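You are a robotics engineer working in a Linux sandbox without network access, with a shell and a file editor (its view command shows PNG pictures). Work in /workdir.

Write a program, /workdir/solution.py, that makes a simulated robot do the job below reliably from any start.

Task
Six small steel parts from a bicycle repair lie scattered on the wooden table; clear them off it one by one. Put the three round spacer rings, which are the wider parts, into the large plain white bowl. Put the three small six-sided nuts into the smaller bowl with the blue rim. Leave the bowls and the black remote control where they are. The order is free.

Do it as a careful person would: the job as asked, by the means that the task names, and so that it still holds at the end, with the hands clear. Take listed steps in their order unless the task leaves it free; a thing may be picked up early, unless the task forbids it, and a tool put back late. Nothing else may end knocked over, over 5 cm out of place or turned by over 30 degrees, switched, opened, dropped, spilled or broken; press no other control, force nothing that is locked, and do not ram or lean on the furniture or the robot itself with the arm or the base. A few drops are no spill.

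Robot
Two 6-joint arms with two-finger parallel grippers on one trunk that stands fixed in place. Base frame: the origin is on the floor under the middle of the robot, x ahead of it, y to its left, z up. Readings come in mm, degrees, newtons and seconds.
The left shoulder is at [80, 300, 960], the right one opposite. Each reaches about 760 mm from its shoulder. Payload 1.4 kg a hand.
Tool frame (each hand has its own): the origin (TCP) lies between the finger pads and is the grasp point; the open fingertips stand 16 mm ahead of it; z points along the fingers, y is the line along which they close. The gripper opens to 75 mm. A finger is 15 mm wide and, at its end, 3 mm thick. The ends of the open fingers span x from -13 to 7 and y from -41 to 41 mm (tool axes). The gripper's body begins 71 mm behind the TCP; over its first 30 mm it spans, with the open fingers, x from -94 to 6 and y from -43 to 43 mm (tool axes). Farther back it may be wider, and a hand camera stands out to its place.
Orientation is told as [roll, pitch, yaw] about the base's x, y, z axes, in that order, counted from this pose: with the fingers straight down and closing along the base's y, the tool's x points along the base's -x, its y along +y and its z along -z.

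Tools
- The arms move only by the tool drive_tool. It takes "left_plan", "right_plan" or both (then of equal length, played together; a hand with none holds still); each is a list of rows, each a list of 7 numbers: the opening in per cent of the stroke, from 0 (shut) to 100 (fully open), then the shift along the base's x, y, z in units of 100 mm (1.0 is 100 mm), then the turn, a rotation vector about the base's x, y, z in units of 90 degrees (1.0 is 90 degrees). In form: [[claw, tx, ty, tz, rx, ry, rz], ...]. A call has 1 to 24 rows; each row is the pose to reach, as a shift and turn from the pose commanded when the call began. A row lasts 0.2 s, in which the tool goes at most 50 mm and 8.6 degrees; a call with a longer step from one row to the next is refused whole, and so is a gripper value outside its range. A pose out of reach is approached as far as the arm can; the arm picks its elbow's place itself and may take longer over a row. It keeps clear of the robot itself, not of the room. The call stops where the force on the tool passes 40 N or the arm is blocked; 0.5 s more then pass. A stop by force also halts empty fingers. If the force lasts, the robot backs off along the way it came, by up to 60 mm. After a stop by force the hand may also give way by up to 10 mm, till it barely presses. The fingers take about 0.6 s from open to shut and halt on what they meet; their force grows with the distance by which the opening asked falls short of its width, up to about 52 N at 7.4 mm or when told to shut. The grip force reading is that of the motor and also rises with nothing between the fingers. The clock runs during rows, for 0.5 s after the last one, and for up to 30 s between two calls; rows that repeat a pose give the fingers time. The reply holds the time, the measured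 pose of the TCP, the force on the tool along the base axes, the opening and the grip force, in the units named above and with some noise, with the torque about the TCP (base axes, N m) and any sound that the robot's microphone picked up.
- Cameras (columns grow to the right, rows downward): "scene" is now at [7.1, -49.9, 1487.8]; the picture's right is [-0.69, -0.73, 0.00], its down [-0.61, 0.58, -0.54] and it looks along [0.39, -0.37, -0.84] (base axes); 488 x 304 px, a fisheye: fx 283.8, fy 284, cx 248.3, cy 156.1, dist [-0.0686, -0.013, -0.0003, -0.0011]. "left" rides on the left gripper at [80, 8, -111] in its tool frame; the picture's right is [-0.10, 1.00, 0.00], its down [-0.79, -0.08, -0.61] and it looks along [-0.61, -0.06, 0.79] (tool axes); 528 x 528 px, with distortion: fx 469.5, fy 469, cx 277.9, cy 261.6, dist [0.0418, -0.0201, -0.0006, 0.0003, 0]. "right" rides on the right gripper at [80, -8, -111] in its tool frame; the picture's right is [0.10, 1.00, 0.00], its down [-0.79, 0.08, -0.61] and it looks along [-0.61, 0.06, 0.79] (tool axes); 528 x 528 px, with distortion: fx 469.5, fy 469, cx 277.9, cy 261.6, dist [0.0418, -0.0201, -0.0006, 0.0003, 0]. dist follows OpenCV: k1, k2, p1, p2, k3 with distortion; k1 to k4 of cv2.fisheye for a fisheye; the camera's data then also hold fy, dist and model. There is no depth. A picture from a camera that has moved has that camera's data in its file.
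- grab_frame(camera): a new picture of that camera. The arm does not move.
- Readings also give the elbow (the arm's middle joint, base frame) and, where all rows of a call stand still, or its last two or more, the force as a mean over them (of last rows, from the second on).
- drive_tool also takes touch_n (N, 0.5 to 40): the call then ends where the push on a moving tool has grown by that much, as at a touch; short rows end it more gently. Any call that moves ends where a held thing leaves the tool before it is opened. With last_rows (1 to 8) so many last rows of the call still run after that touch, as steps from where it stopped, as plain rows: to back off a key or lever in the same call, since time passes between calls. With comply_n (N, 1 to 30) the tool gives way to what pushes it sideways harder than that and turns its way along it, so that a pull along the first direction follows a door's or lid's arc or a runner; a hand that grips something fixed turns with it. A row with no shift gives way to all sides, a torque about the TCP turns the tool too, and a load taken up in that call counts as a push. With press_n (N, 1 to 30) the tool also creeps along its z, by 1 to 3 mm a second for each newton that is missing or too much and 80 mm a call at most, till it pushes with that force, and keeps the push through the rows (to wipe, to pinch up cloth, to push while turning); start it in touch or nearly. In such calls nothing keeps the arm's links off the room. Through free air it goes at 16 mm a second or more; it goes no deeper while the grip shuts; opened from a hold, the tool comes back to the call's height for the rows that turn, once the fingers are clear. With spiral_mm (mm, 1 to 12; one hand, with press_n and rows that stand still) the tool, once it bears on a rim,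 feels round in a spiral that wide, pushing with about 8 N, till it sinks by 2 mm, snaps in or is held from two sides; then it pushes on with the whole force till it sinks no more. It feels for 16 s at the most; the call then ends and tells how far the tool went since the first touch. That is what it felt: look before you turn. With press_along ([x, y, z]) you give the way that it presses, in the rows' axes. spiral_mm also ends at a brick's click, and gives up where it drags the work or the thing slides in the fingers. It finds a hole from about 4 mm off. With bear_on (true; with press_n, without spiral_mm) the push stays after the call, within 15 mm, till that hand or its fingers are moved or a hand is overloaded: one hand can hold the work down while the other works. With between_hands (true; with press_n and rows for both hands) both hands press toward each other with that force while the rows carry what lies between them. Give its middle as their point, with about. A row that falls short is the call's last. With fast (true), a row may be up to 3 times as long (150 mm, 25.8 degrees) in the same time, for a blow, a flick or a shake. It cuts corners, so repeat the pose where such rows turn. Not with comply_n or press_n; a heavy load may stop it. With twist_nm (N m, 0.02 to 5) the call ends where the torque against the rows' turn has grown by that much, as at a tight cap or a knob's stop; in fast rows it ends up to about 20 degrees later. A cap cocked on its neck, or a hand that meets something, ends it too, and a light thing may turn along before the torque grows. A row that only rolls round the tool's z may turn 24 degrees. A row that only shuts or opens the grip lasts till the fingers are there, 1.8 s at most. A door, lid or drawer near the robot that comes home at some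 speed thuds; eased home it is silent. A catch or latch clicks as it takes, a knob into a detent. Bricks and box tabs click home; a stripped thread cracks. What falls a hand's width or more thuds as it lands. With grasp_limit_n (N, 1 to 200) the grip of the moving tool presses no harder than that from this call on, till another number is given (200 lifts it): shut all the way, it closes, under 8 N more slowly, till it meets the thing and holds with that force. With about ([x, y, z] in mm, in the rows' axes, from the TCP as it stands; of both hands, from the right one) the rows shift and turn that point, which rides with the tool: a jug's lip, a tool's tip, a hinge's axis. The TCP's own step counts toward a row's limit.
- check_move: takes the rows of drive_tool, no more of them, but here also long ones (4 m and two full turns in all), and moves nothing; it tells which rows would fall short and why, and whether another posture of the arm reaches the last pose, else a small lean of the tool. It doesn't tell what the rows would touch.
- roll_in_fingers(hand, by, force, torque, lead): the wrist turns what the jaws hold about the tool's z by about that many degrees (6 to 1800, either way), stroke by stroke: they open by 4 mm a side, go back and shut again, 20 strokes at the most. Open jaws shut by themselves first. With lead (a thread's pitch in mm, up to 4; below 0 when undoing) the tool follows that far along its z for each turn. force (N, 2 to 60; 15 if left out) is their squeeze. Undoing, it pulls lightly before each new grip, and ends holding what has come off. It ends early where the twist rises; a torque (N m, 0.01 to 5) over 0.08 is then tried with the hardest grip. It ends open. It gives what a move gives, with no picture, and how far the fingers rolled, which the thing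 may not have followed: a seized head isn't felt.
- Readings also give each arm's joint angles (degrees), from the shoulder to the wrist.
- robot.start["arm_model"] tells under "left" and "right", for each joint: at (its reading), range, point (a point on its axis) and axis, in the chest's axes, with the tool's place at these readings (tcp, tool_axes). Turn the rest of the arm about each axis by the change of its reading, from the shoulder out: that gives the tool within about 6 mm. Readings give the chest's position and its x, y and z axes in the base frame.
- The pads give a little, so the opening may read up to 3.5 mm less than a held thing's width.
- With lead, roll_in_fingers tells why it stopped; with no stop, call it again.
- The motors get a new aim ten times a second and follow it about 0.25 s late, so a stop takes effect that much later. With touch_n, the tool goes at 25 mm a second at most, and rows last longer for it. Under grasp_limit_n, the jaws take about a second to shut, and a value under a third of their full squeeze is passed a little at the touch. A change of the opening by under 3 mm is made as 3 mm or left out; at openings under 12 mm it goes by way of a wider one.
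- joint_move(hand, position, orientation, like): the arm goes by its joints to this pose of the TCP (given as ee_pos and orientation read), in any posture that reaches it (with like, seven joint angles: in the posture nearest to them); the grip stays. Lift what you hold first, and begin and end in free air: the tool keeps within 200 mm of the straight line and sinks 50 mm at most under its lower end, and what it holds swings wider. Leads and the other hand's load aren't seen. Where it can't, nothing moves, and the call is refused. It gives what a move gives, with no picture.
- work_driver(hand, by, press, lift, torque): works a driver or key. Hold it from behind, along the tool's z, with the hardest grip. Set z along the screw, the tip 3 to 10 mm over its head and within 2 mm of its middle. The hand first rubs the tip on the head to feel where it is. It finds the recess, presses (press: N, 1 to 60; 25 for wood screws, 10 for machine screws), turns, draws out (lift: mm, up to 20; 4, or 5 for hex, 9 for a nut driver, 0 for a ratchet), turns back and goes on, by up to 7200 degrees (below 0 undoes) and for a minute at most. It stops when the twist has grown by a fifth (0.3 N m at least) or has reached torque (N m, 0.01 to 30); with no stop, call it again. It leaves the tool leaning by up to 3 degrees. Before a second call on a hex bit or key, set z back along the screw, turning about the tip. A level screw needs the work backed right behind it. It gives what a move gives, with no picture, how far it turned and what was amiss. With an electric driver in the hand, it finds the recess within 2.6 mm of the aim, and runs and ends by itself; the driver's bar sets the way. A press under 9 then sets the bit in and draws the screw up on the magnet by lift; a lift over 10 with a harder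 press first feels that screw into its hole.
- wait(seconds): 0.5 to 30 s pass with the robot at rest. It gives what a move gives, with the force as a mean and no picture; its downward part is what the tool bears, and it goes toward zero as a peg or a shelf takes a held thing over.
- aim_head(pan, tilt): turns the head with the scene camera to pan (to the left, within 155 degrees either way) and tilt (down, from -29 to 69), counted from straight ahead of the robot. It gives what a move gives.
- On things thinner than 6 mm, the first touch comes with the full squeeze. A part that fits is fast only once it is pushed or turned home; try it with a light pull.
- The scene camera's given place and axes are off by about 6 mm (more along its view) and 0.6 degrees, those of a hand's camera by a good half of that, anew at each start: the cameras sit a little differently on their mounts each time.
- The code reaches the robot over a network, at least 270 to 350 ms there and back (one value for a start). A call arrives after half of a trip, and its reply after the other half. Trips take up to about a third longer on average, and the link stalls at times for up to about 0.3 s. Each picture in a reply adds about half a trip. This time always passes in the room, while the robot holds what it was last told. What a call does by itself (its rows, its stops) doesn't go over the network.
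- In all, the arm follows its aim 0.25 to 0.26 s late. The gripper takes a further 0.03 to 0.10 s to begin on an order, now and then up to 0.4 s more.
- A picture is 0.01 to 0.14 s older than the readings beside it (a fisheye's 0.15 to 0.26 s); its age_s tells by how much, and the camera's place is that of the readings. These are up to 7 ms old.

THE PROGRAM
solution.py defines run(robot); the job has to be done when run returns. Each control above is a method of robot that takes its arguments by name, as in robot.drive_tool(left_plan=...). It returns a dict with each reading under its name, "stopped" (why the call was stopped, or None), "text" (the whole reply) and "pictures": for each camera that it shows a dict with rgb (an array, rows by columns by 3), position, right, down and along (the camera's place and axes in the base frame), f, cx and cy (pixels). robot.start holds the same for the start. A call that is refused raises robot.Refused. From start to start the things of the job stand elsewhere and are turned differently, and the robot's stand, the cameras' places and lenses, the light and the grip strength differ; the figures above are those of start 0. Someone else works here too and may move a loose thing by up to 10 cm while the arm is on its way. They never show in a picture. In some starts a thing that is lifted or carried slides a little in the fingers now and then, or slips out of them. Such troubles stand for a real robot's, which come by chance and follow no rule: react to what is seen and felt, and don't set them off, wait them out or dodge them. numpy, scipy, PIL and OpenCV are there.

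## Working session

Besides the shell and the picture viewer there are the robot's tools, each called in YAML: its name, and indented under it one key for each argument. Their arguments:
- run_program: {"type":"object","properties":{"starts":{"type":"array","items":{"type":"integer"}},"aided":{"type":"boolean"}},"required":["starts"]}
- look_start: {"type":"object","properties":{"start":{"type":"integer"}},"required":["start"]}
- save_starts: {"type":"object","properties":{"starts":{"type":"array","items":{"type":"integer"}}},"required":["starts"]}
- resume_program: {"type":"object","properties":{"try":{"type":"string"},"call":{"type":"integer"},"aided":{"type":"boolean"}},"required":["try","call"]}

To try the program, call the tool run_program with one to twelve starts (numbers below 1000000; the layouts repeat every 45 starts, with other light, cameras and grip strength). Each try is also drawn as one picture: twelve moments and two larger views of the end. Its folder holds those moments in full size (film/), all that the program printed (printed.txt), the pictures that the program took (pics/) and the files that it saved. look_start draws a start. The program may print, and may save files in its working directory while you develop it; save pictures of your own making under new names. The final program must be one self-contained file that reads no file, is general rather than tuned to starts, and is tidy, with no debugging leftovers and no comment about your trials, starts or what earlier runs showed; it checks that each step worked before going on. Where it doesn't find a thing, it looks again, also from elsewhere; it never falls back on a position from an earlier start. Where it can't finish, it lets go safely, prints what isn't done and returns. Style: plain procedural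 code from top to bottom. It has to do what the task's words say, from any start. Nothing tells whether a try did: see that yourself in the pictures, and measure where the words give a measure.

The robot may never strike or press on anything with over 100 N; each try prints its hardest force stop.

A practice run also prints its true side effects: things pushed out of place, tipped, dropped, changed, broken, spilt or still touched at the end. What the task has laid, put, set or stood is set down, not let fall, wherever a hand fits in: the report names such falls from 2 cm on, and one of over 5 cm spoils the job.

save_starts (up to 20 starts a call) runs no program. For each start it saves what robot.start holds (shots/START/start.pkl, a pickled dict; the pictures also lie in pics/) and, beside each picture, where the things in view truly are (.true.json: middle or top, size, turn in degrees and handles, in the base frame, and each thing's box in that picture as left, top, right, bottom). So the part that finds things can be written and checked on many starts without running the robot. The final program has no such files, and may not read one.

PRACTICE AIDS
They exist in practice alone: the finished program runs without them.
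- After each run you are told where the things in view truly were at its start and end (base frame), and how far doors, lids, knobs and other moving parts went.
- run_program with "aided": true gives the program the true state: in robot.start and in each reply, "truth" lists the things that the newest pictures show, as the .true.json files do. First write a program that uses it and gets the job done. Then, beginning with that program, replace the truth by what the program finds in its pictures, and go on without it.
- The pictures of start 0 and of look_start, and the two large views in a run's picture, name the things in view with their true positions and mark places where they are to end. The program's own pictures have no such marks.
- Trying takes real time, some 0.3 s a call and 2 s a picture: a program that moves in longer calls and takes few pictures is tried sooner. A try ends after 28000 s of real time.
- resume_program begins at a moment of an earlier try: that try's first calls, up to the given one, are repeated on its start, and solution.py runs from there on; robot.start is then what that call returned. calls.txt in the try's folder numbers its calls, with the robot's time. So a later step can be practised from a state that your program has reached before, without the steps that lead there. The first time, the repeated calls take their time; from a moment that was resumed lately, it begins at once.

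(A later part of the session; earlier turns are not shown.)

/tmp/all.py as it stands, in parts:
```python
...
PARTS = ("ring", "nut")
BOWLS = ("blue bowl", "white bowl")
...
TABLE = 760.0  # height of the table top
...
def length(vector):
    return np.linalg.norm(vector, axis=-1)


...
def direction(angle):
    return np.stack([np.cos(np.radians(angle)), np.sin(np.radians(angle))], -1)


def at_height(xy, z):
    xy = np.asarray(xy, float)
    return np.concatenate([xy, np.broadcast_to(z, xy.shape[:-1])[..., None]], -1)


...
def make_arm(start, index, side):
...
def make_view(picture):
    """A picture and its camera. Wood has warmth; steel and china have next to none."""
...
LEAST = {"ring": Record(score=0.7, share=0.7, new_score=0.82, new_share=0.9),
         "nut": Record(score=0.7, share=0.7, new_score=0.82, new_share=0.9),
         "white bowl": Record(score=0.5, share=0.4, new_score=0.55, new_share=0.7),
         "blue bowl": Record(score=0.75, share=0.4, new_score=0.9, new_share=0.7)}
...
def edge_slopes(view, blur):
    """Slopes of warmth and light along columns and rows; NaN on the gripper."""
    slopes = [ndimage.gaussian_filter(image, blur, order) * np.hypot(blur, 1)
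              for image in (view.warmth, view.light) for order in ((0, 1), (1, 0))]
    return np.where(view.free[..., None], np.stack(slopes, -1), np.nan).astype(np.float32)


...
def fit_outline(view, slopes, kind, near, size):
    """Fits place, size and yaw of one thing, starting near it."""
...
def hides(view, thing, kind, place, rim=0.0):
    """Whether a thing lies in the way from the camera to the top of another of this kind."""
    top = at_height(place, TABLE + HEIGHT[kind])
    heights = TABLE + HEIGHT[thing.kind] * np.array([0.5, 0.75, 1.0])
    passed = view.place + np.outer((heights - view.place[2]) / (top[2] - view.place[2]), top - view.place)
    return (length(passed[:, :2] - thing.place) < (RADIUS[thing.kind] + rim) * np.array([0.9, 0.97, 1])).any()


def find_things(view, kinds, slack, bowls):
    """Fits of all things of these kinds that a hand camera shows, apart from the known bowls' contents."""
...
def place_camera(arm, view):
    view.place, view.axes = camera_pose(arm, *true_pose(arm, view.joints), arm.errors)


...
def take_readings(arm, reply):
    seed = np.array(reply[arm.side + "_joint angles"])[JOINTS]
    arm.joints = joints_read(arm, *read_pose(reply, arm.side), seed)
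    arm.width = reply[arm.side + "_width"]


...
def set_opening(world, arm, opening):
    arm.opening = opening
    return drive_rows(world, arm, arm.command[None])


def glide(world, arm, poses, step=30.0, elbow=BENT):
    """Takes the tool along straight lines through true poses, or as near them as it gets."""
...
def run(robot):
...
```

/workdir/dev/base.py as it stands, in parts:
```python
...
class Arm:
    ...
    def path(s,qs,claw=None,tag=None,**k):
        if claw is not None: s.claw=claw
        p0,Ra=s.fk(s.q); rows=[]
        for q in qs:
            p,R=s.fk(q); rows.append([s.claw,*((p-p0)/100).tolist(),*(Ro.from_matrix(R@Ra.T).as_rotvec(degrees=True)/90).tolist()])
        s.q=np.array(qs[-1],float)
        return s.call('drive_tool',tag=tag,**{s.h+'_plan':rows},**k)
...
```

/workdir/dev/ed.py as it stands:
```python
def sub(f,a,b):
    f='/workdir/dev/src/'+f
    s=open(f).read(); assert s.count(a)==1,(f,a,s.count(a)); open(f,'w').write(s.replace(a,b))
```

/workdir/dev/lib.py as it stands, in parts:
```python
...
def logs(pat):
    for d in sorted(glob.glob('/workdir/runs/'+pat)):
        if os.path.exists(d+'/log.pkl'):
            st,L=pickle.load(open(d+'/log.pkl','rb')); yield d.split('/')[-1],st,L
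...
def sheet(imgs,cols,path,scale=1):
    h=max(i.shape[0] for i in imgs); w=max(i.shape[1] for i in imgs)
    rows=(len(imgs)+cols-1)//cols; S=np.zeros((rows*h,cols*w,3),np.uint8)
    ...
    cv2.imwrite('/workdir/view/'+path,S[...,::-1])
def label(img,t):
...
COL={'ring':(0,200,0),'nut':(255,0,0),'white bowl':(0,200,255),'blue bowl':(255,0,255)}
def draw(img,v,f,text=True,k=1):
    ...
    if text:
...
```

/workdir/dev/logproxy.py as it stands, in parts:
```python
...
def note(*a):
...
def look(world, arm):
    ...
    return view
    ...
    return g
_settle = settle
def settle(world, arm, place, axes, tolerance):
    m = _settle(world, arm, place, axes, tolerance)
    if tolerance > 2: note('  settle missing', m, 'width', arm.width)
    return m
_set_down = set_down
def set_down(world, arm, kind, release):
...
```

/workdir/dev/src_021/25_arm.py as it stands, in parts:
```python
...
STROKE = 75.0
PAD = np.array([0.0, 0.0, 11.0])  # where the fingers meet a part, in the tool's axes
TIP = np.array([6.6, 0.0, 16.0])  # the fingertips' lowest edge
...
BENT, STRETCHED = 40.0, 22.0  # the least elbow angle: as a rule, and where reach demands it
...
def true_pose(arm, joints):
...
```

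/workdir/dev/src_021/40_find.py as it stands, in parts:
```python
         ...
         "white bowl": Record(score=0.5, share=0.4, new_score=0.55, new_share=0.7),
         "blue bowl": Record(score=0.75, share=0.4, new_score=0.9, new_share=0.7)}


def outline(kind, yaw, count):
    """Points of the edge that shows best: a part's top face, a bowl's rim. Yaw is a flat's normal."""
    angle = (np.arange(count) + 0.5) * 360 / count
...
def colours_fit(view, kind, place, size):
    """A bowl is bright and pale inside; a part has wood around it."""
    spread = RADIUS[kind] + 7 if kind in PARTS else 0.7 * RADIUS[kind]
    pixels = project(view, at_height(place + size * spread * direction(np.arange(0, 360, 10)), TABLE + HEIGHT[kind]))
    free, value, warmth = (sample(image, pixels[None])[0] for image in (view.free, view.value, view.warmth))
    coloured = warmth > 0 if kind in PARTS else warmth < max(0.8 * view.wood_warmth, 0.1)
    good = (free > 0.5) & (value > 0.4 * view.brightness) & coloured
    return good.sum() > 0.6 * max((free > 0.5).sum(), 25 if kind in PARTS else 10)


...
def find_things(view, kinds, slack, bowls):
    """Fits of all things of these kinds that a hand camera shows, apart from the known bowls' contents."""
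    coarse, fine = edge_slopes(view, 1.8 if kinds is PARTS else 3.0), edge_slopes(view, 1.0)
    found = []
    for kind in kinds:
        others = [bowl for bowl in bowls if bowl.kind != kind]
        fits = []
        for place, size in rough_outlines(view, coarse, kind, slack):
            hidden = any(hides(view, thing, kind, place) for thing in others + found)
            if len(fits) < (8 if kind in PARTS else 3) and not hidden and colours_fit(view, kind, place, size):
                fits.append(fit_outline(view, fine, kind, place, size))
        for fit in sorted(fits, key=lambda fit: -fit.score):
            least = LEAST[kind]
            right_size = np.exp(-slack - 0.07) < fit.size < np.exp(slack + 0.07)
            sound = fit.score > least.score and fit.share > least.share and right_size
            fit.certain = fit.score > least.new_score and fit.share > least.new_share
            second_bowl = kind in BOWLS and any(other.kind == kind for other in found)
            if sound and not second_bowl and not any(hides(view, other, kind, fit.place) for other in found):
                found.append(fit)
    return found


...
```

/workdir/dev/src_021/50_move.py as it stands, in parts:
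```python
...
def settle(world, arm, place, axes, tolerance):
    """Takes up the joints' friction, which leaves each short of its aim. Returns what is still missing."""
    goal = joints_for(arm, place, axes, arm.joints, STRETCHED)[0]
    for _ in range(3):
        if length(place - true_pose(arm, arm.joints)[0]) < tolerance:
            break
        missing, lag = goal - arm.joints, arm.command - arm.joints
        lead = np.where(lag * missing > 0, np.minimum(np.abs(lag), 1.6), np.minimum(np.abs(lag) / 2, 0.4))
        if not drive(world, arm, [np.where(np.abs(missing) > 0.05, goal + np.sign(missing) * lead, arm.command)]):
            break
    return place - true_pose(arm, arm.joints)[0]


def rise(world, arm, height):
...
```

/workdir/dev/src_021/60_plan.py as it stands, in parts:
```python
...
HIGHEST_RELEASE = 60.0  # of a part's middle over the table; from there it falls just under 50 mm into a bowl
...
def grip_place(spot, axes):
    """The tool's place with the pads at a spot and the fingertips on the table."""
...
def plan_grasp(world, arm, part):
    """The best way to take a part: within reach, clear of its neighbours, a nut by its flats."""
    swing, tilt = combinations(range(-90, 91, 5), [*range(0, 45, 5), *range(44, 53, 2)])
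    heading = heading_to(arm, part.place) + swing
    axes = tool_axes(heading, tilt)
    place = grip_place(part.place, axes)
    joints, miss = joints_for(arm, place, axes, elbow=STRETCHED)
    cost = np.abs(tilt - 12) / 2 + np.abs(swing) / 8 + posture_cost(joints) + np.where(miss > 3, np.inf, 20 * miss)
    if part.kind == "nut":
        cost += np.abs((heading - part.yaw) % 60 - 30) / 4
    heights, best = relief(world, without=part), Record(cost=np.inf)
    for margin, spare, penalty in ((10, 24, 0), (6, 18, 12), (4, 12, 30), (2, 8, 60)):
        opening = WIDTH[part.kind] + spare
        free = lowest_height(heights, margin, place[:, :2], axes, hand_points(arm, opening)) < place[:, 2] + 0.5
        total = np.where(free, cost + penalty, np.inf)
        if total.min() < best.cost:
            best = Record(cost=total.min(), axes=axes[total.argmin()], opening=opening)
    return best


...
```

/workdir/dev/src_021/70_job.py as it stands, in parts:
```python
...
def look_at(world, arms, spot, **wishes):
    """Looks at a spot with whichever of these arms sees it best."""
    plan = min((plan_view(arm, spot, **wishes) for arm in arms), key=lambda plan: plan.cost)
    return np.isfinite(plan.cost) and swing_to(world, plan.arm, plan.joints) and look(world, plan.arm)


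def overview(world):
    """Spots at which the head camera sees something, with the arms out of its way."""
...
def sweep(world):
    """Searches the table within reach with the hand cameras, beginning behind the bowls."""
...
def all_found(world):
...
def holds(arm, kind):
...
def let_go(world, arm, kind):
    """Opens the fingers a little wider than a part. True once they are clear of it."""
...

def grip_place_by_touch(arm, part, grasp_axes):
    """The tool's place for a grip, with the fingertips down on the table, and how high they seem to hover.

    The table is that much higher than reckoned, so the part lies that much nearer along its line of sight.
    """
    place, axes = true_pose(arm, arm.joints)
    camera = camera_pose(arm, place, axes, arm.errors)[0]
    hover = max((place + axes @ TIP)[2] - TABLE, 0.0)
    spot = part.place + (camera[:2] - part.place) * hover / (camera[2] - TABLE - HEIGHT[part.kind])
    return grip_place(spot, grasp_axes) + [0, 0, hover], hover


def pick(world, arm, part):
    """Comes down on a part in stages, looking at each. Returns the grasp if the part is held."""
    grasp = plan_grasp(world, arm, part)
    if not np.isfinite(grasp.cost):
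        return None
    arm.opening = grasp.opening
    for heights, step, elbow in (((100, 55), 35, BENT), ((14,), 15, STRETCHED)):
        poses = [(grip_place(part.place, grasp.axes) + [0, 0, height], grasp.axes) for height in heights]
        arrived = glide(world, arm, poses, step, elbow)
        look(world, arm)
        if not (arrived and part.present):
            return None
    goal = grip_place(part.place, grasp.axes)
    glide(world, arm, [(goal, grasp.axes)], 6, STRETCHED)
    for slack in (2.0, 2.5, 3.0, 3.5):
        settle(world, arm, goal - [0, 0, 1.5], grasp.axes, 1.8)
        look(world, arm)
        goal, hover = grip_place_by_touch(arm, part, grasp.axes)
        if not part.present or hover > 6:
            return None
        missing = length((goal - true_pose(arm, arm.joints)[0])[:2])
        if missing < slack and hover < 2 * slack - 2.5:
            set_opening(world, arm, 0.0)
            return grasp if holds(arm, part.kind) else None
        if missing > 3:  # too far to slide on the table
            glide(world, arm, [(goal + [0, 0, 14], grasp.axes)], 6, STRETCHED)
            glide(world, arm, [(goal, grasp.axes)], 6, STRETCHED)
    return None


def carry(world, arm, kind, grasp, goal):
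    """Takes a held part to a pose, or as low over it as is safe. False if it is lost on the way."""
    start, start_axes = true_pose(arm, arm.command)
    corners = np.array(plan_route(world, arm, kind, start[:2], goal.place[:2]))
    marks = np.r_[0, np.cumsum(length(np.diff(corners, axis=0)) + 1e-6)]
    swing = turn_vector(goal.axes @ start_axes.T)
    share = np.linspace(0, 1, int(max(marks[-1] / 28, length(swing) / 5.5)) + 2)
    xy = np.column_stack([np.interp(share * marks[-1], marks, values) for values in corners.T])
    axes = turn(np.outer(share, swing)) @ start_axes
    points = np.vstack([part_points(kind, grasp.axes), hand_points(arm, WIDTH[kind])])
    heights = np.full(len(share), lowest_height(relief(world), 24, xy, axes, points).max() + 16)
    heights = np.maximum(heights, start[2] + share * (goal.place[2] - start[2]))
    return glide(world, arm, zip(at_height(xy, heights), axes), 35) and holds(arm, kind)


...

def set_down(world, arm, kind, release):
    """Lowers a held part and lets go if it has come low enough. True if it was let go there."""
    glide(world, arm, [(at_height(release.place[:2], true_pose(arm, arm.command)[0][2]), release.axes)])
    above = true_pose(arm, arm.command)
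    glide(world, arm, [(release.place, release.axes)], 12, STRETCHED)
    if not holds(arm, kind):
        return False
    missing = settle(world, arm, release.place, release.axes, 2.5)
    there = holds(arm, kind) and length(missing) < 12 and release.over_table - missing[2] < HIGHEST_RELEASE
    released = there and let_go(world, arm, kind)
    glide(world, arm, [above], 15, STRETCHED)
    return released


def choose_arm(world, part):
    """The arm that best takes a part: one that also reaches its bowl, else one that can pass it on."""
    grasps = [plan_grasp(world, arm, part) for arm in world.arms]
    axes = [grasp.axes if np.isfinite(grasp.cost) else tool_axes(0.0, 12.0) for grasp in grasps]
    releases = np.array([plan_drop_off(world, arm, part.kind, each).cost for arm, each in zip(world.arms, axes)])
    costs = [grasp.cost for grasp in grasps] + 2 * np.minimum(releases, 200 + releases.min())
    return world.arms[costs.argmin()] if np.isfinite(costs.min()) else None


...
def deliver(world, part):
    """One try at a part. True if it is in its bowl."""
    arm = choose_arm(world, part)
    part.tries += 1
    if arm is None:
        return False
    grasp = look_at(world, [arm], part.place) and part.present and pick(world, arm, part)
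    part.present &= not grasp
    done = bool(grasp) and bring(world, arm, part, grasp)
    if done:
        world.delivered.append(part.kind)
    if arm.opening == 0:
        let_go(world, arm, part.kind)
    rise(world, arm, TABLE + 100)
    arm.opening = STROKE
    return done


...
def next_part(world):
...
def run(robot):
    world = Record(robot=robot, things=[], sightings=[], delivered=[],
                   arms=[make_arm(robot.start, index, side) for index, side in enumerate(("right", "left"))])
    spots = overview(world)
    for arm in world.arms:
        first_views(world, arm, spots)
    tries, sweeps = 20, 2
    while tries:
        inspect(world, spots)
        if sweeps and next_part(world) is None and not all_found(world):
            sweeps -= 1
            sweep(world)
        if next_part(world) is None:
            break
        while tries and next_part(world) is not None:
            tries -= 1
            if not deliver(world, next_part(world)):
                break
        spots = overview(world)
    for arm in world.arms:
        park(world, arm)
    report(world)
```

```bash
cd /workdir/dev; export OMP_NUM_THREADS=1 OPENBLAS_NUM_THREADS=1; cat > t_gate.py <<'EOF'
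from lib import *
R=[Record(**x) for x in pickle.load(open('cache/raw1.fits','rb'))]
def uniq(S):
    out={}
    for f in sorted(S,key=lambda f:-f.score): out.setdefault((f.run,f.call,f.kind,*np.round(f.place/40)),f)
    return list(out.values())
def sound(f): return f.score>LEAST[f.kind].score and f.share>LEAST[f.kind].share
def certain(f): return f.score>LEAST[f.kind].new_score and f.share>LEAST[f.kind].new_share
for k in BOWLS:
    for w in (0.1,0.15,0.2,0.25):
        S=uniq([f for f in R if f.kind==k and f.cols[w] and sound(f) and abs(np.log(f.size))<0.13])
        print(k,w,'true',sum(f.same<25 for f in S),'false',sum(f.same>=25 for f in S),'false certain',[(f.run[-3:],f.call,round(f.score,2)) for f in S if f.same>=25 and certain(f)])
for k in PARTS:
    for lo,hi in ((-.4,-.3),(-.3,-.22),(-.22,-.13),(-.13,.13),(.13,.22),(.22,.3)):
        S=uniq([f for f in R if f.kind==k and sound(f) and lo<np.log(f.size)<hi and not(k=='nut' and f.near[1]=='ring' and f.near[0]<22)])
        Fa=[f for f in S if f.same>=15]
        print(k,lo,hi,'true',sum(f.same<15 for f in S),'off',np.percentile([f.same for f in S if f.same<15] or [0],[50,90]),'false',len(Fa),'certain',sum(map(certain,Fa)),'after margins',[sum(certain(f) and not f.hid[m] for f in Fa) for m in (0,3,6,10)],'true hidden',[sum(f.hid[m] for f in S if f.same<15) for m in (0,3,6,10)])
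Fa=uniq([f for f in R if f.kind in PARTS and certain(f) and abs(np.log(f.size))<0.13 and f.same>=15 and not(f.kind=='nut' and f.near[1]=='ring' and f.near[0]<22)])
ims=[]
for f in Fa[:40]:
    for name,st,L in logs(f.run):
        (c,p),=L[f.call-1]['r']['pictures'].items(); img=np.pad(p['rgb'],((80,80),(80,80),(0,0))); cv2.polylines(img,[np.round(f.px+80).astype(np.int32)],True,COL[f.kind],1); cx,cy=np.clip(f.px.mean(0),0,527).astype(int)+80
        ims.append(label(img[cy-80:cy+80,cx-80:cx+80],'%s %d h%d %.2f'%(f.run[-3:],f.call,f.hid[6],f.steep)))
sheet(ims,8,'show.png')
EOF
python3 t_gate.py
```

```text
blue bowl 0.1 true 456 false 8 false certain [('205', 31, np.float64(1.02))]
blue bowl 0.15 true 461 false 8 false certain [('205', 31, np.float64(1.02))]
blue bowl 0.2 true 461 false 8 false certain [('205', 31, np.float64(1.02))]
blue bowl 0.25 true 461 false 8 false certain [('205', 31, np.float64(1.02))]
white bowl 0.1 true 373 false 17 false certain [('199', 27, np.float64(0.63))]
white bowl 0.15 true 373 false 18 false certain [('199', 27, np.float64(0.63))]
white bowl 0.2 true 373 false 18 false certain [('199', 27, np.float64(0.63))]
white bowl 0.25 true 373 false 18 false certain [('199', 27, np.float64(0.63))]
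ring -0.4 -0.3 true 0 off [0. 0.] false 2 certain 0 after margins [np.int64(0), np.int64(0), np.int64(0), np.int64(0)] true hidden [0, 0, 0, 0]
ring -0.3 -0.22 true 2 off [2.6 3.8] false 1 certain 0 after margins [np.int64(0), np.int64(0), np.int64(0), np.int64(0)] true hidden [0, 0, 0, 0]
ring -0.22 -0.13 true 0 off [0. 0.] false 0 certain 0 after margins [0, 0, 0, 0] true hidden [0, 0, 0, 0]
ring -0.13 0.13 true 562 off [0.5 1.2] false 2 certain 2 after margins [2, 2, 2, 2] true hidden [0, 0, 0, 0]
ring 0.13 0.22 true 0 off [0. 0.] false 0 certain 0 after margins [0, 0, 0, 0] true hidden [0, 0, 0, 0]
ring 0.22 0.3 true 0 off [0. 0.] false 0 certain 0 after margins [0, 0, 0, 0] true hidden [0, 0, 0, 0]
nut -0.4 -0.3 true 0 off [0. 0.] false 9 certain 6 after margins [np.int64(6), np.int64(2), np.int64(2), np.int64(2)] true hidden [0, 0, 0, 0]
nut -0.3 -0.22 true 0 off [0. 0.] false 7 certain 1 after margins [np.int64(1), np.int64(1), np.int64(1), np.int64(1)] true hidden [0, 0, 0, 0]
nut -0.22 -0.13 true 6 off [4.8 5. ] false 10 certain 1 after margins [np.int64(1), np.int64(1), np.int64(1), np.int64(1)] true hidden [0, 0, 0, 0]
nut -0.13 0.13 true 653 off [0.6 1.3] false 28 certain 3 after margins [np.int64(3), np.int64(3), np.int64(3), np.int64(3)] true hidden [0, 0, 1, 2]
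nut 0.13 0.22 true 0 off [0. 0.] false 4 certain 0 after margins [np.int64(0), np.int64(0), np.int64(0), np.int64(0)] true hidden [0, 0, 0, 0]
nut 0.22 0.3 true 0 off [0. 0.] false 0 certain 0 after margins [0, 0, 0, 0] true hidden [0, 0, 0, 0]/workdir/dev/t_gate.py:15: RuntimeWarning: invalid value encountered in log
  S=uniq([f for f in R if f.kind==k and sound(f) and lo<np.log(f.size)<hi and not(k=='nut' and f.near[1]=='ring' and f.near[0]<22)])
/workdir/dev/t_gate.py:18: RuntimeWarning: invalid value encountered in log
  Fa=uniq([f for f in R if f.kind in PARTS and certain(f) and abs(np.log(f.size))<0.13 and f.same>=15 and not(f.kind=='nut' and f.near[1]=='ring' and f.near[0]<22)])
```

View /workdir/view/show.png

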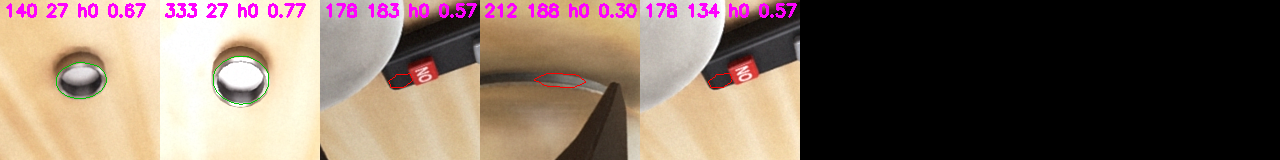

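```bash
cd /workdir/dev; export OMP_NUM_THREADS=1 OPENBLAS_NUM_THREADS=1; cp ../view/show.png ../view/false.png; cat > /tmp/c.py <<'EOF'
import sys; sys.path.insert(0,'/workdir/dev')
from lib import *
ims=[]
for pat,i,pl in (('021_start205',392,(984,-208)),('021_start333',203,(922.3,-46.8)),('021_start205',31,None),('016_start199',27,None),('021_start199',27,None)):
  for name,st,L in logs(pat):
    e=L[i-1]
    if 'state' not in e: continue
    (c,p),=e['r']['pictures'].items(); s=e['state']; a=make_arm(st,int(c=='left'),c); a.errors=np.r_[s['errors'],0,0][:20]
    v=make_view(p); v.joints=s['joints']; place_camera(a,v); img=label(p['rgb'],name+' %d'%i)
    bowls=[Record(kind=t[0],place=t[2]) for t in s['things'] if t[0] in BOWLS]
    if pl:
        f=fit_outline(v,edge_slopes(v,1.0),'nut',np.array(pl,float),1.0); print(name,vars(f),[any(hides(v,b,'nut',np.array(pl,float),m) for b in bowls) for m in (0,3,6)]); draw(img,v,f)
    else:
        for f in find_things(v,BOWLS,0.06,[]): draw(img,v,f); print(name,vars(f))
    ims.append(img)
sheet(ims,3,'a.png',0.8)
EOF
python3 /tmp/c.py
```

```text
021_start205 {'kind': 'nut', 'place': array([ 985.1, -207.9]), 'size': np.float64(1.1547679840574885), 'yaw': np.float64(-1.7850410233561351), 'score': np.float64(0.8586600071016594), 'share': np.float64(1.0)} [True, True, True]
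021_start333 {'kind': 'nut', 'place': array([919.5, -55.1]), 'size': np.float64(0.45401134538683247), 'yaw': np.float64(25.827476432901097), 'score': np.float64(1.0952535545556918), 'share': np.float64(1.0)} [True, True, True]
021_start205 {'kind': 'blue bowl', 'place': array([ 852. , -186.9]), 'size': np.float64(1.0983274948180275), 'yaw': np.float64(-12.971798299841362), 'score': np.float64(1.0189113118673363), 'share': np.float64(0.8666666666666667), 'certain': np.True_}
021_start199 {'kind': 'white bowl', 'place': array([537.1, 121.7]), 'size': np.float64(0.9959200139403077), 'yaw': np.float64(7.162660257244362), 'score': np.float64(1.231422886187354), 'share': np.float64(0.9083333333333333), 'certain': np.True_}
```

View /workdir/view/a.png

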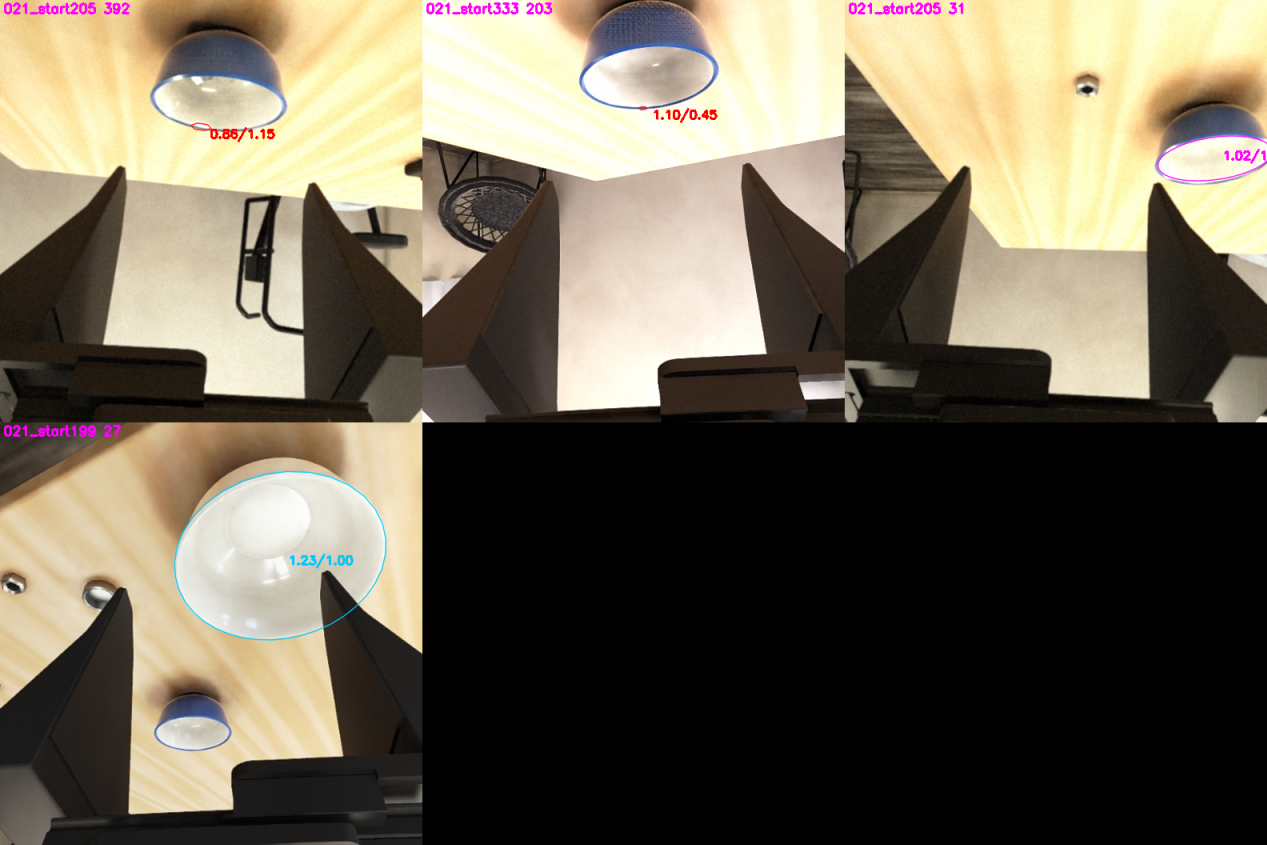

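```bash
cd /workdir/dev; export OMP_NUM_THREADS=1 OPENBLAS_NUM_THREADS=1; cat > /tmp/e2.py <<'EOF'
import sys; sys.path.insert(0,'/workdir/dev')
from ed import sub
sub('25_arm.py','PAD = np.array([0.0, 0.0, 11.0])','PAD = np.array([-1.5, 0.0, 9.0])')
sub('40_find.py','warmth < max(0.8 * view.wood_warmth, 0.1)','warmth < max(0.8 * view.wood_warmth, 0.18)')
sub('40_find.py','''            least = LEAST[kind]
            right_size = np.exp(-slack - 0.07) < fit.size < np.exp(slack + 0.07)
            sound = fit.score > least.score and fit.share > least.share and right_size
            fit.certain = fit.score > least.new_score and fit.share > least.new_share
            second_bowl = kind in BOWLS and any(other.kind == kind for other in found)
            if sound and not second_bowl and not any(hides(view, other, kind, fit.place) for other in found):
                found.append(fit)
''','''            least, size_error = LEAST[kind], abs(np.log(max(fit.size, 0.1)))
            sound = fit.score > least.score and fit.share > least.share and size_error < SIZE_ERROR[kind]
            fit.certain = fit.score > least.new_score and fit.share > least.new_share and size_error < slack + 0.07
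            second_bowl = kind in BOWLS and any(other.kind == kind for other in found)
            hidden = any(hides(view, thing, kind, fit.place, 3.0) for thing in others + found)
            if sound and not second_bowl and not hidden:
                found.append(fit)
''')
sub('40_find.py','''new_score=0.9, new_share=0.7)}
''','''new_score=0.9, new_share=0.7)}

# How far an outline's size may be off; a glint can cut off one side of a part.
SIZE_ERROR = {"ring": 0.23, "nut": 0.23, "white bowl": 0.13, "blue bowl": 0.13}
''')
sub('70_job.py','''    """Looks at a spot with whichever of these arms sees it best."""
''','''    """Looks at a spot with whichever of these arms sees it best, in each round from another side."""
    wishes.setdefault("aside", (0, 30, -30)[world.round % 3])
''')
sub('70_job.py','sightings=[], delivered=[],','sightings=[], delivered=[], round=0,')
sub('70_job.py','''                break
        spots = overview(world)
''','''                break
        world.round += 1
        spots = overview(world)
''')
s=open('/workdir/dev/src/70_job.py').read()
a=s.index('def grip_place_by_touch'); b=s.index('def carry(')
s=s[:a]+'''def pick(world, arm, part):
    """Comes down on a part in stages, looking at each. Returns the grasp if the part is held."""
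    grasp = plan_grasp(world, arm, part)
    if not np.isfinite(grasp.cost):
        return None
    arm.opening = grasp.opening
    for heights, step, elbow in (((100, 55), 35, BENT), ((14,), 15, STRETCHED)):
        poses = [(grip_place(part.place, grasp.axes) + [0, 0, height], grasp.axes) for height in heights]
        arrived = glide(world, arm, poses, step, elbow)
        look(world, arm)
        if not (arrived and part.present):
            return None
    goal = grip_place(part.place - grasp.ahead, grasp.axes)  # the fingertips skid a little as they land
    glide(world, arm, [(goal, grasp.axes)], 6, STRETCHED)
    for slack, highest in ((2.0, 1.5), (2.5, 2.5), (3.0, 4.0), (4.0, 5.5)):
        settle(world, arm, goal - [0, 0, 1.5], grasp.axes, 1.8)
        look(world, arm)
        if not part.present:
            return None
        place, axes = true_pose(arm, arm.joints)
        hover = (place + axes @ TIP)[2] - TABLE
        # Where the table is higher than reckoned, the part also lies nearer along its line of sight.
        goal = grip_place(part.place - np.clip(hover, 0, 3) * grasp.ahead, grasp.axes)
        missing = length((goal - place)[:2])
        if missing < slack and hover < highest:
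            set_opening(world, arm, 0.0)
            return grasp if holds(arm, part.kind) else None
        if missing > 4:  # too far to slide on the table
            glide(world, arm, [(goal + [0, 0, 14], grasp.axes)], 6, STRETCHED)
            glide(world, arm, [(goal, grasp.axes)], 6, STRETCHED)
    return None


'''+s[b:]
a=s.index('def set_down('); b=s.index('def choose_arm(')
s=s[:a]+'''def set_down(world, arm, kind, release):
    """Lowers a held part gently and lets go if it has come low enough. True if it was let go there."""
    glide(world, arm, [(at_height(release.place[:2], true_pose(arm, arm.command)[0][2]), release.axes)])
    above = true_pose(arm, arm.command)
    aim, missing = release.place, release.place - above[0]
    for _ in range(4):
        glide(world, arm, [(aim, release.axes)], 1 + length(missing) / 9, STRETCHED)
        take_readings(arm, world.robot.wait(seconds=0.8))
        missing = release.place - true_pose(arm, arm.joints)[0]
        if length(missing) < 3 or not holds(arm, kind):
            break
        aim = aim + missing * min(0.85, 12 / length(missing))
    there = holds(arm, kind) and length(missing) < 12 and release.over_table - missing[2] < HIGHEST_RELEASE
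    released = there and let_go(world, arm, kind)
    glide(world, arm, [above], 15, STRETCHED)
    return released


'''+s[b:]
open('/workdir/dev/src/70_job.py','w').write(s)
sub('70_job.py','''    if arm is None:
        return False
''','''    if arm is None:  # out of reach, if it is a part at all
        view = look_at(world, world.arms, part.place)
        part.present &= part.seen_in is view
        return False
''')
sub('60_plan.py','''            best = Record(cost=total.min(), axes=axes[total.argmin()], opening=opening)''',
'''            index = total.argmin()
            best = Record(cost=total[index], axes=axes[index], ahead=direction(heading[index]), opening=opening)''')
sub('../logproxy.py','''_settle = settle
def settle(world, arm, place, axes, tolerance):
    m = _settle(world, arm, place, axes, tolerance)
    if tolerance > 2: note('  settle missing', m, 'width', arm.width)
    return m
''','')
sub('../logproxy.py','> 520','> 700')
EOF
python3 /tmp/e2.py; grep -n "settle" src/*.py; grep -n "PAD" src/*.py
```

```text
src/50_move.py:74:def settle(world, arm, place, axes, tolerance):
src/70_job.py:99:        settle(world, arm, goal - [0, 0, 1.5], grasp.axes, 1.8)
src/25_arm.py:10:PAD = np.array([-1.5, 0.0, 9.0])  # where the fingers meet a part, in the tool's axes
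src/45_calib.py:79:    column, row = project(view, place + axes @ PAD)
src/45_calib.py:80:    radius = view.focal[0] * (arm.width / 2 + 7) / length(PAD - arm.camera_place)
src/60_plan.py:35:    return at_height(spot - (axes @ PAD)[..., :2], TABLE - (axes @ TIP)[..., 2])
```

```bash
cd /workdir/dev; export OMP_NUM_THREADS=1 OPENBLAS_NUM_THREADS=1; cat > /tmp/e3.py <<'EOF'
import sys; sys.path.insert(0,'/workdir/dev')
from ed import sub
sub('50_move.py','''def settle(world, arm, place, axes, tolerance):
    """Takes up the joints' friction, which leaves each short of its aim. Returns what is still missing."""''',
'''def settle(world, arm, place, axes):
    """Takes up the joints' friction, which leaves each short of its aim."""''')
sub('50_move.py','< tolerance:','< 1.8:')
sub('50_move.py','''            break
    return place - true_pose(arm, arm.joints)[0]
''','''            break
''')
sub('70_job.py','grasp.axes, 1.8)','grasp.axes)')
sub('70_job.py','''        if sweeps and next_part(world) is None and not all_found(world):
            sweeps -= 1
            sweep(world)
        if next_part(world) is None:
            break
''','''        if next_part(world) is None:
            if all_found(world) or not sweeps:
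                break
            sweeps -= 1
            sweep(world)
''')
EOF
python3 /tmp/e3.py; sh build.sh; cat src/*.py | awk 'length>120'; python3 -m pyflakes ../solution.py 2>&1 | head; tail -32 src/70_job.py
```

```text
1186 ../solution.py
python3.13: No module named pyflakes
        unseen = max(PARTS_OF_A_KIND - world.delivered.count(kind) - seen, 0)
        if bowl_for(world, kind) is None:
            print(f"Not done: the {BOWL_FOR[kind]} was not found.")
        if seen or unseen:
            print(f"Not done: of the {kind}s, {seen} still lie on the table and {unseen} could not be found.")
        else:
            print(f"The {kind}s are in the {BOWL_FOR[kind]}.")


def run(robot):
    world = Record(robot=robot, things=[], sightings=[], delivered=[], round=0,
                   arms=[make_arm(robot.start, index, side) for index, side in enumerate(("right", "left"))])
    spots = overview(world)
    for arm in world.arms:
        first_views(world, arm, spots)
    tries, sweeps = 20, 2
    while tries:
        inspect(world, spots)
        if next_part(world) is None:
            if all_found(world) or not sweeps:
                break
            sweeps -= 1
            sweep(world)
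        while tries and next_part(world) is not None:
            tries -= 1
            if not deliver(world, next_part(world)):
                break
        world.round += 1
        spots = overview(world)
    for arm in world.arms:
        park(world, arm)
    report(world)
```

run_program:
  starts: [205,333,340,318,375,392,409,424]

```text
start 205: the program ran to its end; ended at 469 s after 251 calls; force stops 0; side effects: stem spacer was let fall 4 cm into its place; stem spacer was let fall 4 cm into its place; stem spacer was let fall 4 cm into its place; picture: runs/022_start205/film.png
truly, at the start (base frame, mm): stem spacer middle [678.0, 195.0, 765.0], turned -106.0 degrees; cereal bowl middle [765.0, 69.0, 796.0], turned -8.0 degrees; stem spacer middle [629.0, 119.0, 765.0], turned -62.0 degrees; stem spacer middle [590.0, -22.0, 765.0], turned 13.0 degrees; axle nut middle [763.0, -321.0, 764.0], turned 146.0 degrees; prep bowl middle [815.0, -202.0, 786.0], turned -54.0 degrees; axle nut middle [635.0, -244.0, 764.0], turned 63.0 degrees
truly, at the end (base frame, mm): cereal bowl middle [765.0, 70.0, 796.0], turned -6.0 degrees; stem spacer middle [792.0, 68.0, 780.0], turned -90.0 degrees; prep bowl middle [813.0, -203.0, 786.0], turned -52.0 degrees
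truly, parts that move: remote power button slides from 0 (shut) to 4 (open) mm: -0 at the start, -0 to -0 on the way, -0 at the end; remote channel button slides from 0 (shut) to 4 (open) mm: -0 at the start, -0 to -0 on the way, -0 at the end
The rings are in the white bowl.
The nuts are in the blue bowl.

start 333: the program ran to its end; ended at 546 s after 276 calls; force stops 0; side effects: none; picture: runs/022_start333/film.png
truly, at the start (base frame, mm): stem spacer middle [600.0, 357.0, 765.0], turned 136.0 degrees; cereal bowl middle [710.0, 217.0, 796.0], turned 93.0 degrees; stem spacer middle [498.0, 221.0, 765.0], turned -111.0 degrees; stem spacer middle [486.0, 127.0, 765.0], turned 125.0 degrees; axle nut middle [643.0, -53.0, 764.0], turned -12.0 degrees; prep bowl middle [768.0, 11.0, 786.0], turned 119.0 degrees; axle nut middle [498.0, 63.0, 764.0], turned -179.0 degrees; axle nut middle [543.0, -130.0, 764.0], turned 35.0 degrees
truly, at the end (base frame, mm): stem spacer middle [713.0, 217.0, 782.0], turned 121.0 degrees; cereal bowl middle [710.0, 217.0, 796.0], turned 93.0 degrees; prep bowl middle [768.0, 11.0, 786.0], turned 119.0 degrees
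truly, parts that move: remote channel button slides from 0 (shut) to 4 (open) mm: -0 at the start, -0 to -0 on the way, -0 at the end; remote power button slides from 0 (shut) to 4 (open) mm: -0 at the start, -0 to -0 on the way, -0 at the end
The rings are in the white bowl.
The nuts are in the blue bowl.

start 340: the program ran to its end; ended at 470 s after 243 calls; force stops 0; side effects: stem spacer was let fall 4 cm into its place; stem spacer was let fall 3 cm into its place; stem spacer was let fall 4 cm into its place; axle nut was let fall 3 cm into its place; axle nut was let fall 2 cm into its place; picture: runs/022_start340/film.png
truly, at the start (base frame, mm): stem spacer middle [678.0, 195.0, 765.0], turned -106.0 degrees; cereal bowl middle [765.0, 69.0, 796.0], turned -8.0 degrees; stem spacer middle [629.0, 119.0, 765.0], turned -62.0 degrees; stem spacer middle [590.0, -22.0, 765.0], turned 13.0 degrees; axle nut middle [763.0, -321.0, 764.0], turned 146.0 degrees; prep bowl middle [815.0, -202.0, 786.0], turned -54.0 degrees; axle nut middle [635.0, -244.0, 764.0], turned 63.0 degrees
truly, at the end (base frame, mm): stem spacer middle [783.0, 84.0, 779.0], turned -177.0 degrees; cereal bowl middle [765.0, 69.0, 796.0], turned -8.0 degrees; prep bowl middle [814.0, -204.0, 786.0], turned -55.0 degrees
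truly, parts that move: remote power button slides from 0 (shut) to 4 (open) mm: -0 at the start, -0 to -0 on the way, -0 at the end; remote channel button slides from 0 (shut) to 4 (open) mm: -0 at the start, -0 to -0 on the way, -0 at the end
The rings are in the white bowl.
The nuts are in the blue bowl.

start 318: the program ran to its end; ended at 559 s after 301 calls; force stops 0; side effects: axle nut was let fall 3 cm into its place; picture: runs/022_start318/film.png
truly, at the start (base frame, mm): stem spacer middle [565.0, 102.0, 765.0], turned 127.0 degrees; cereal bowl middle [695.0, 36.0, 796.0], turned -88.0 degrees; stem spacer middle [495.0, -48.0, 765.0], turned 144.0 degrees; stem spacer middle [509.0, -105.0, 765.0], turned 95.0 degrees; prep bowl middle [809.0, -145.0, 786.0], turned -139.0 degrees; axle nut middle [632.0, -203.0, 764.0], turned 144.0 degrees; axle nut middle [504.0, -292.0, 764.0], turned 115.0 degrees
truly, at the end (base frame, mm): stem spacer middle [705.0, 20.0, 780.0], turned 120.0 degrees; cereal bowl middle [691.0, 40.0, 796.0], turned -91.0 degrees; axle nut middle [779.0, -360.0, 764.0], turned 12.0 degrees; prep bowl middle [807.0, -145.0, 786.0], turned -139.0 degrees
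truly, parts that move: remote channel button slides from 0 (shut) to 4 (open) mm: -0 at the start, -0 to -0 on the way, -0 at the end; remote power button slides from 0 (shut) to 4 (open) mm: -0 at the start, -0 to -0 on the way, -0 at the end
The rings are in the white bowl.
Not done: of the nuts, 1 still lie on the table and 0 could not be found.

start 375: the program ran to its end; ended at 438 s after 229 calls; force stops 0; side effects: stem spacer was let fall 3 cm into its place; picture: runs/022_start375/film.png
truly, at the start (base frame, mm): stem spacer middle [574.0, 57.0, 765.0], turned 169.0 degrees; cereal bowl middle [741.0, -11.0, 796.0], turned -36.0 degrees; stem spacer middle [470.0, 46.0, 765.0], turned -169.0 degrees; stem spacer middle [553.0, -158.0, 765.0], turned -80.0 degrees; axle nut middle [652.0, -363.0, 764.0], turned -47.0 degrees; prep bowl middle [673.0, -236.0, 786.0], turned -41.0 degrees; axle nut middle [483.0, -302.0, 764.0], turned -97.0 degrees; axle nut middle [607.0, -354.0, 764.0], turned 3.0 degrees
truly, at the end (base frame, mm): stem spacer middle [740.0, -27.0, 782.0], turned -160.0 degrees; cereal bowl middle [741.0, -12.0, 796.0], turned -37.0 degrees; axle nut middle [680.0, -237.0, 787.0], turned -27.0 degrees; prep bowl middle [673.0, -236.0, 786.0], turned -42.0 degrees
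truly, parts that move: remote power button slides from 0 (shut) to 4 (open) mm: -0 at the start, -0 to -0 on the way, -0 at the end; remote channel button slides from 0 (shut) to 4 (open) mm: -0 at the start, -0 to -0 on the way, -0 at the end
The rings are in the white bowl.
The nuts are in the blue bowl.

start 392: the program ran to its end; ended at 462 s after 250 calls; force stops 0; side effects: none; picture: runs/022_start392/film.png
truly, at the start (base frame, mm): stem spacer middle [666.0, 246.0, 765.0], turned -48.0 degrees; cereal bowl middle [719.0, 128.0, 796.0], turned 91.0 degrees; stem spacer middle [452.0, 224.0, 765.0], turned 119.0 degrees; stem spacer middle [554.0, 10.0, 765.0], turned 122.0 degrees; axle nut middle [683.0, -159.0, 764.0], turned -10.0 degrees; prep bowl middle [641.0, -70.0, 786.0], turned 180.0 degrees; axle nut middle [552.0, -116.0, 764.0], turned 161.0 degrees
truly, at the end (base frame, mm): stem spacer middle [734.0, 126.0, 782.0], turned -43.0 degrees; cereal bowl middle [719.0, 128.0, 796.0], turned 92.0 degrees; prep bowl middle [641.0, -70.0, 786.0], turned -179.0 degrees; axle nut middle [654.0, -71.0, 771.0], turned 102.0 degrees
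truly, parts that move: remote power button slides from 0 (shut) to 4 (open) mm: -0 at the start, -0 to -0 on the way, -0 at the end; remote channel button slides from 0 (shut) to 4 (open) mm: -0 at the start, -0 to -0 on the way, -0 at the end
The rings are in the white bowl.
The nuts are in the blue bowl.

start 409: the program ran to its end; ended at 435 s after 230 calls; force stops 0; side effects: none; picture: runs/022_start409/film.png
truly, at the start (base frame, mm): stem spacer middle [445.0, 349.0, 765.0], turned 153.0 degrees; cereal bowl middle [601.0, 224.0, 796.0], turned 158.0 degrees; stem spacer middle [441.0, 224.0, 765.0], turned 177.0 degrees; stem spacer middle [450.0, 135.0, 765.0], turned -136.0 degrees; axle nut middle [659.0, -85.0, 764.0], turned -67.0 degrees; prep bowl middle [609.0, 38.0, 786.0], turned -107.0 degrees; axle nut middle [473.0, -38.0, 764.0], turned 66.0 degrees; axle nut middle [608.0, -103.0, 764.0], turned 101.0 degrees
truly, at the end (base frame, mm): stem spacer middle [587.0, 241.0, 772.0], turned 135.0 degrees; cereal bowl middle [601.0, 224.0, 796.0], turned 158.0 degrees; stem spacer middle [618.0, 222.0, 772.0], turned 170.0 degrees; stem spacer middle [590.0, 207.0, 772.0], turned -115.0 degrees; axle nut middle [606.0, 39.0, 779.0], turned -58.0 degrees; prep bowl middle [609.0, 39.0, 786.0], turned -105.0 degrees; axle nut middle [621.0, 36.0, 771.0], turned 65.0 degrees; axle nut middle [601.0, 50.0, 771.0], turned 143.0 degrees
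truly, parts that move: remote power button slides from 0 (shut) to 4 (open) mm: -0 at the start, -0 to -0 on the way, -0 at the end; remote channel button slides from 0 (shut) to 4 (open) mm: -0 at the start, -0 to -0 on the way, -0 at the end
The rings are in the white bowl.
The nuts are in the blue bowl.

start 424: the program ran to its end; ended at 444 s after 233 calls; force stops 1, the hardest at 40 N; side effects: axle nut was let fall 2 cm into its place; axle nut was let fall 2 cm into its place; picture: runs/022_start424/film.png
truly, at the start (base frame, mm): stem spacer middle [573.0, 269.0, 765.0], turned 20.0 degrees; cereal bowl middle [542.0, 125.0, 796.0], turned 175.0 degrees; stem spacer middle [488.0, 238.0, 765.0], turned 30.0 degrees; stem spacer middle [544.0, -52.0, 765.0], turned 124.0 degrees; prep bowl middle [772.0, -75.0, 786.0], turned -77.0 degrees; axle nut middle [495.0, -114.0, 764.0], turned -71.0 degrees
truly, at the end (base frame, mm): stem spacer middle [524.0, 112.0, 772.0], turned 7.0 degrees; cereal bowl middle [542.0, 126.0, 796.0], turned 175.0 degrees; stem spacer middle [554.0, 124.0, 772.0], turned 75.0 degrees; stem spacer middle [535.0, 149.0, 777.0], turned 139.0 degrees; axle nut middle [783.0, -73.0, 779.0], turned 108.0 degrees; prep bowl middle [772.0, -76.0, 786.0], turned -79.0 degrees
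truly, parts that move: remote channel button slides from 0 (shut) to 4 (open) mm: -0 at the start, -0 to -0 on the way, -0 at the end; remote power button slides from 0 (shut) to 4 (open) mm: -0 at the start, -0 to -0 on the way, -0 at the end
The rings are in the white bowl.
The nuts are in the blue bowl.
```

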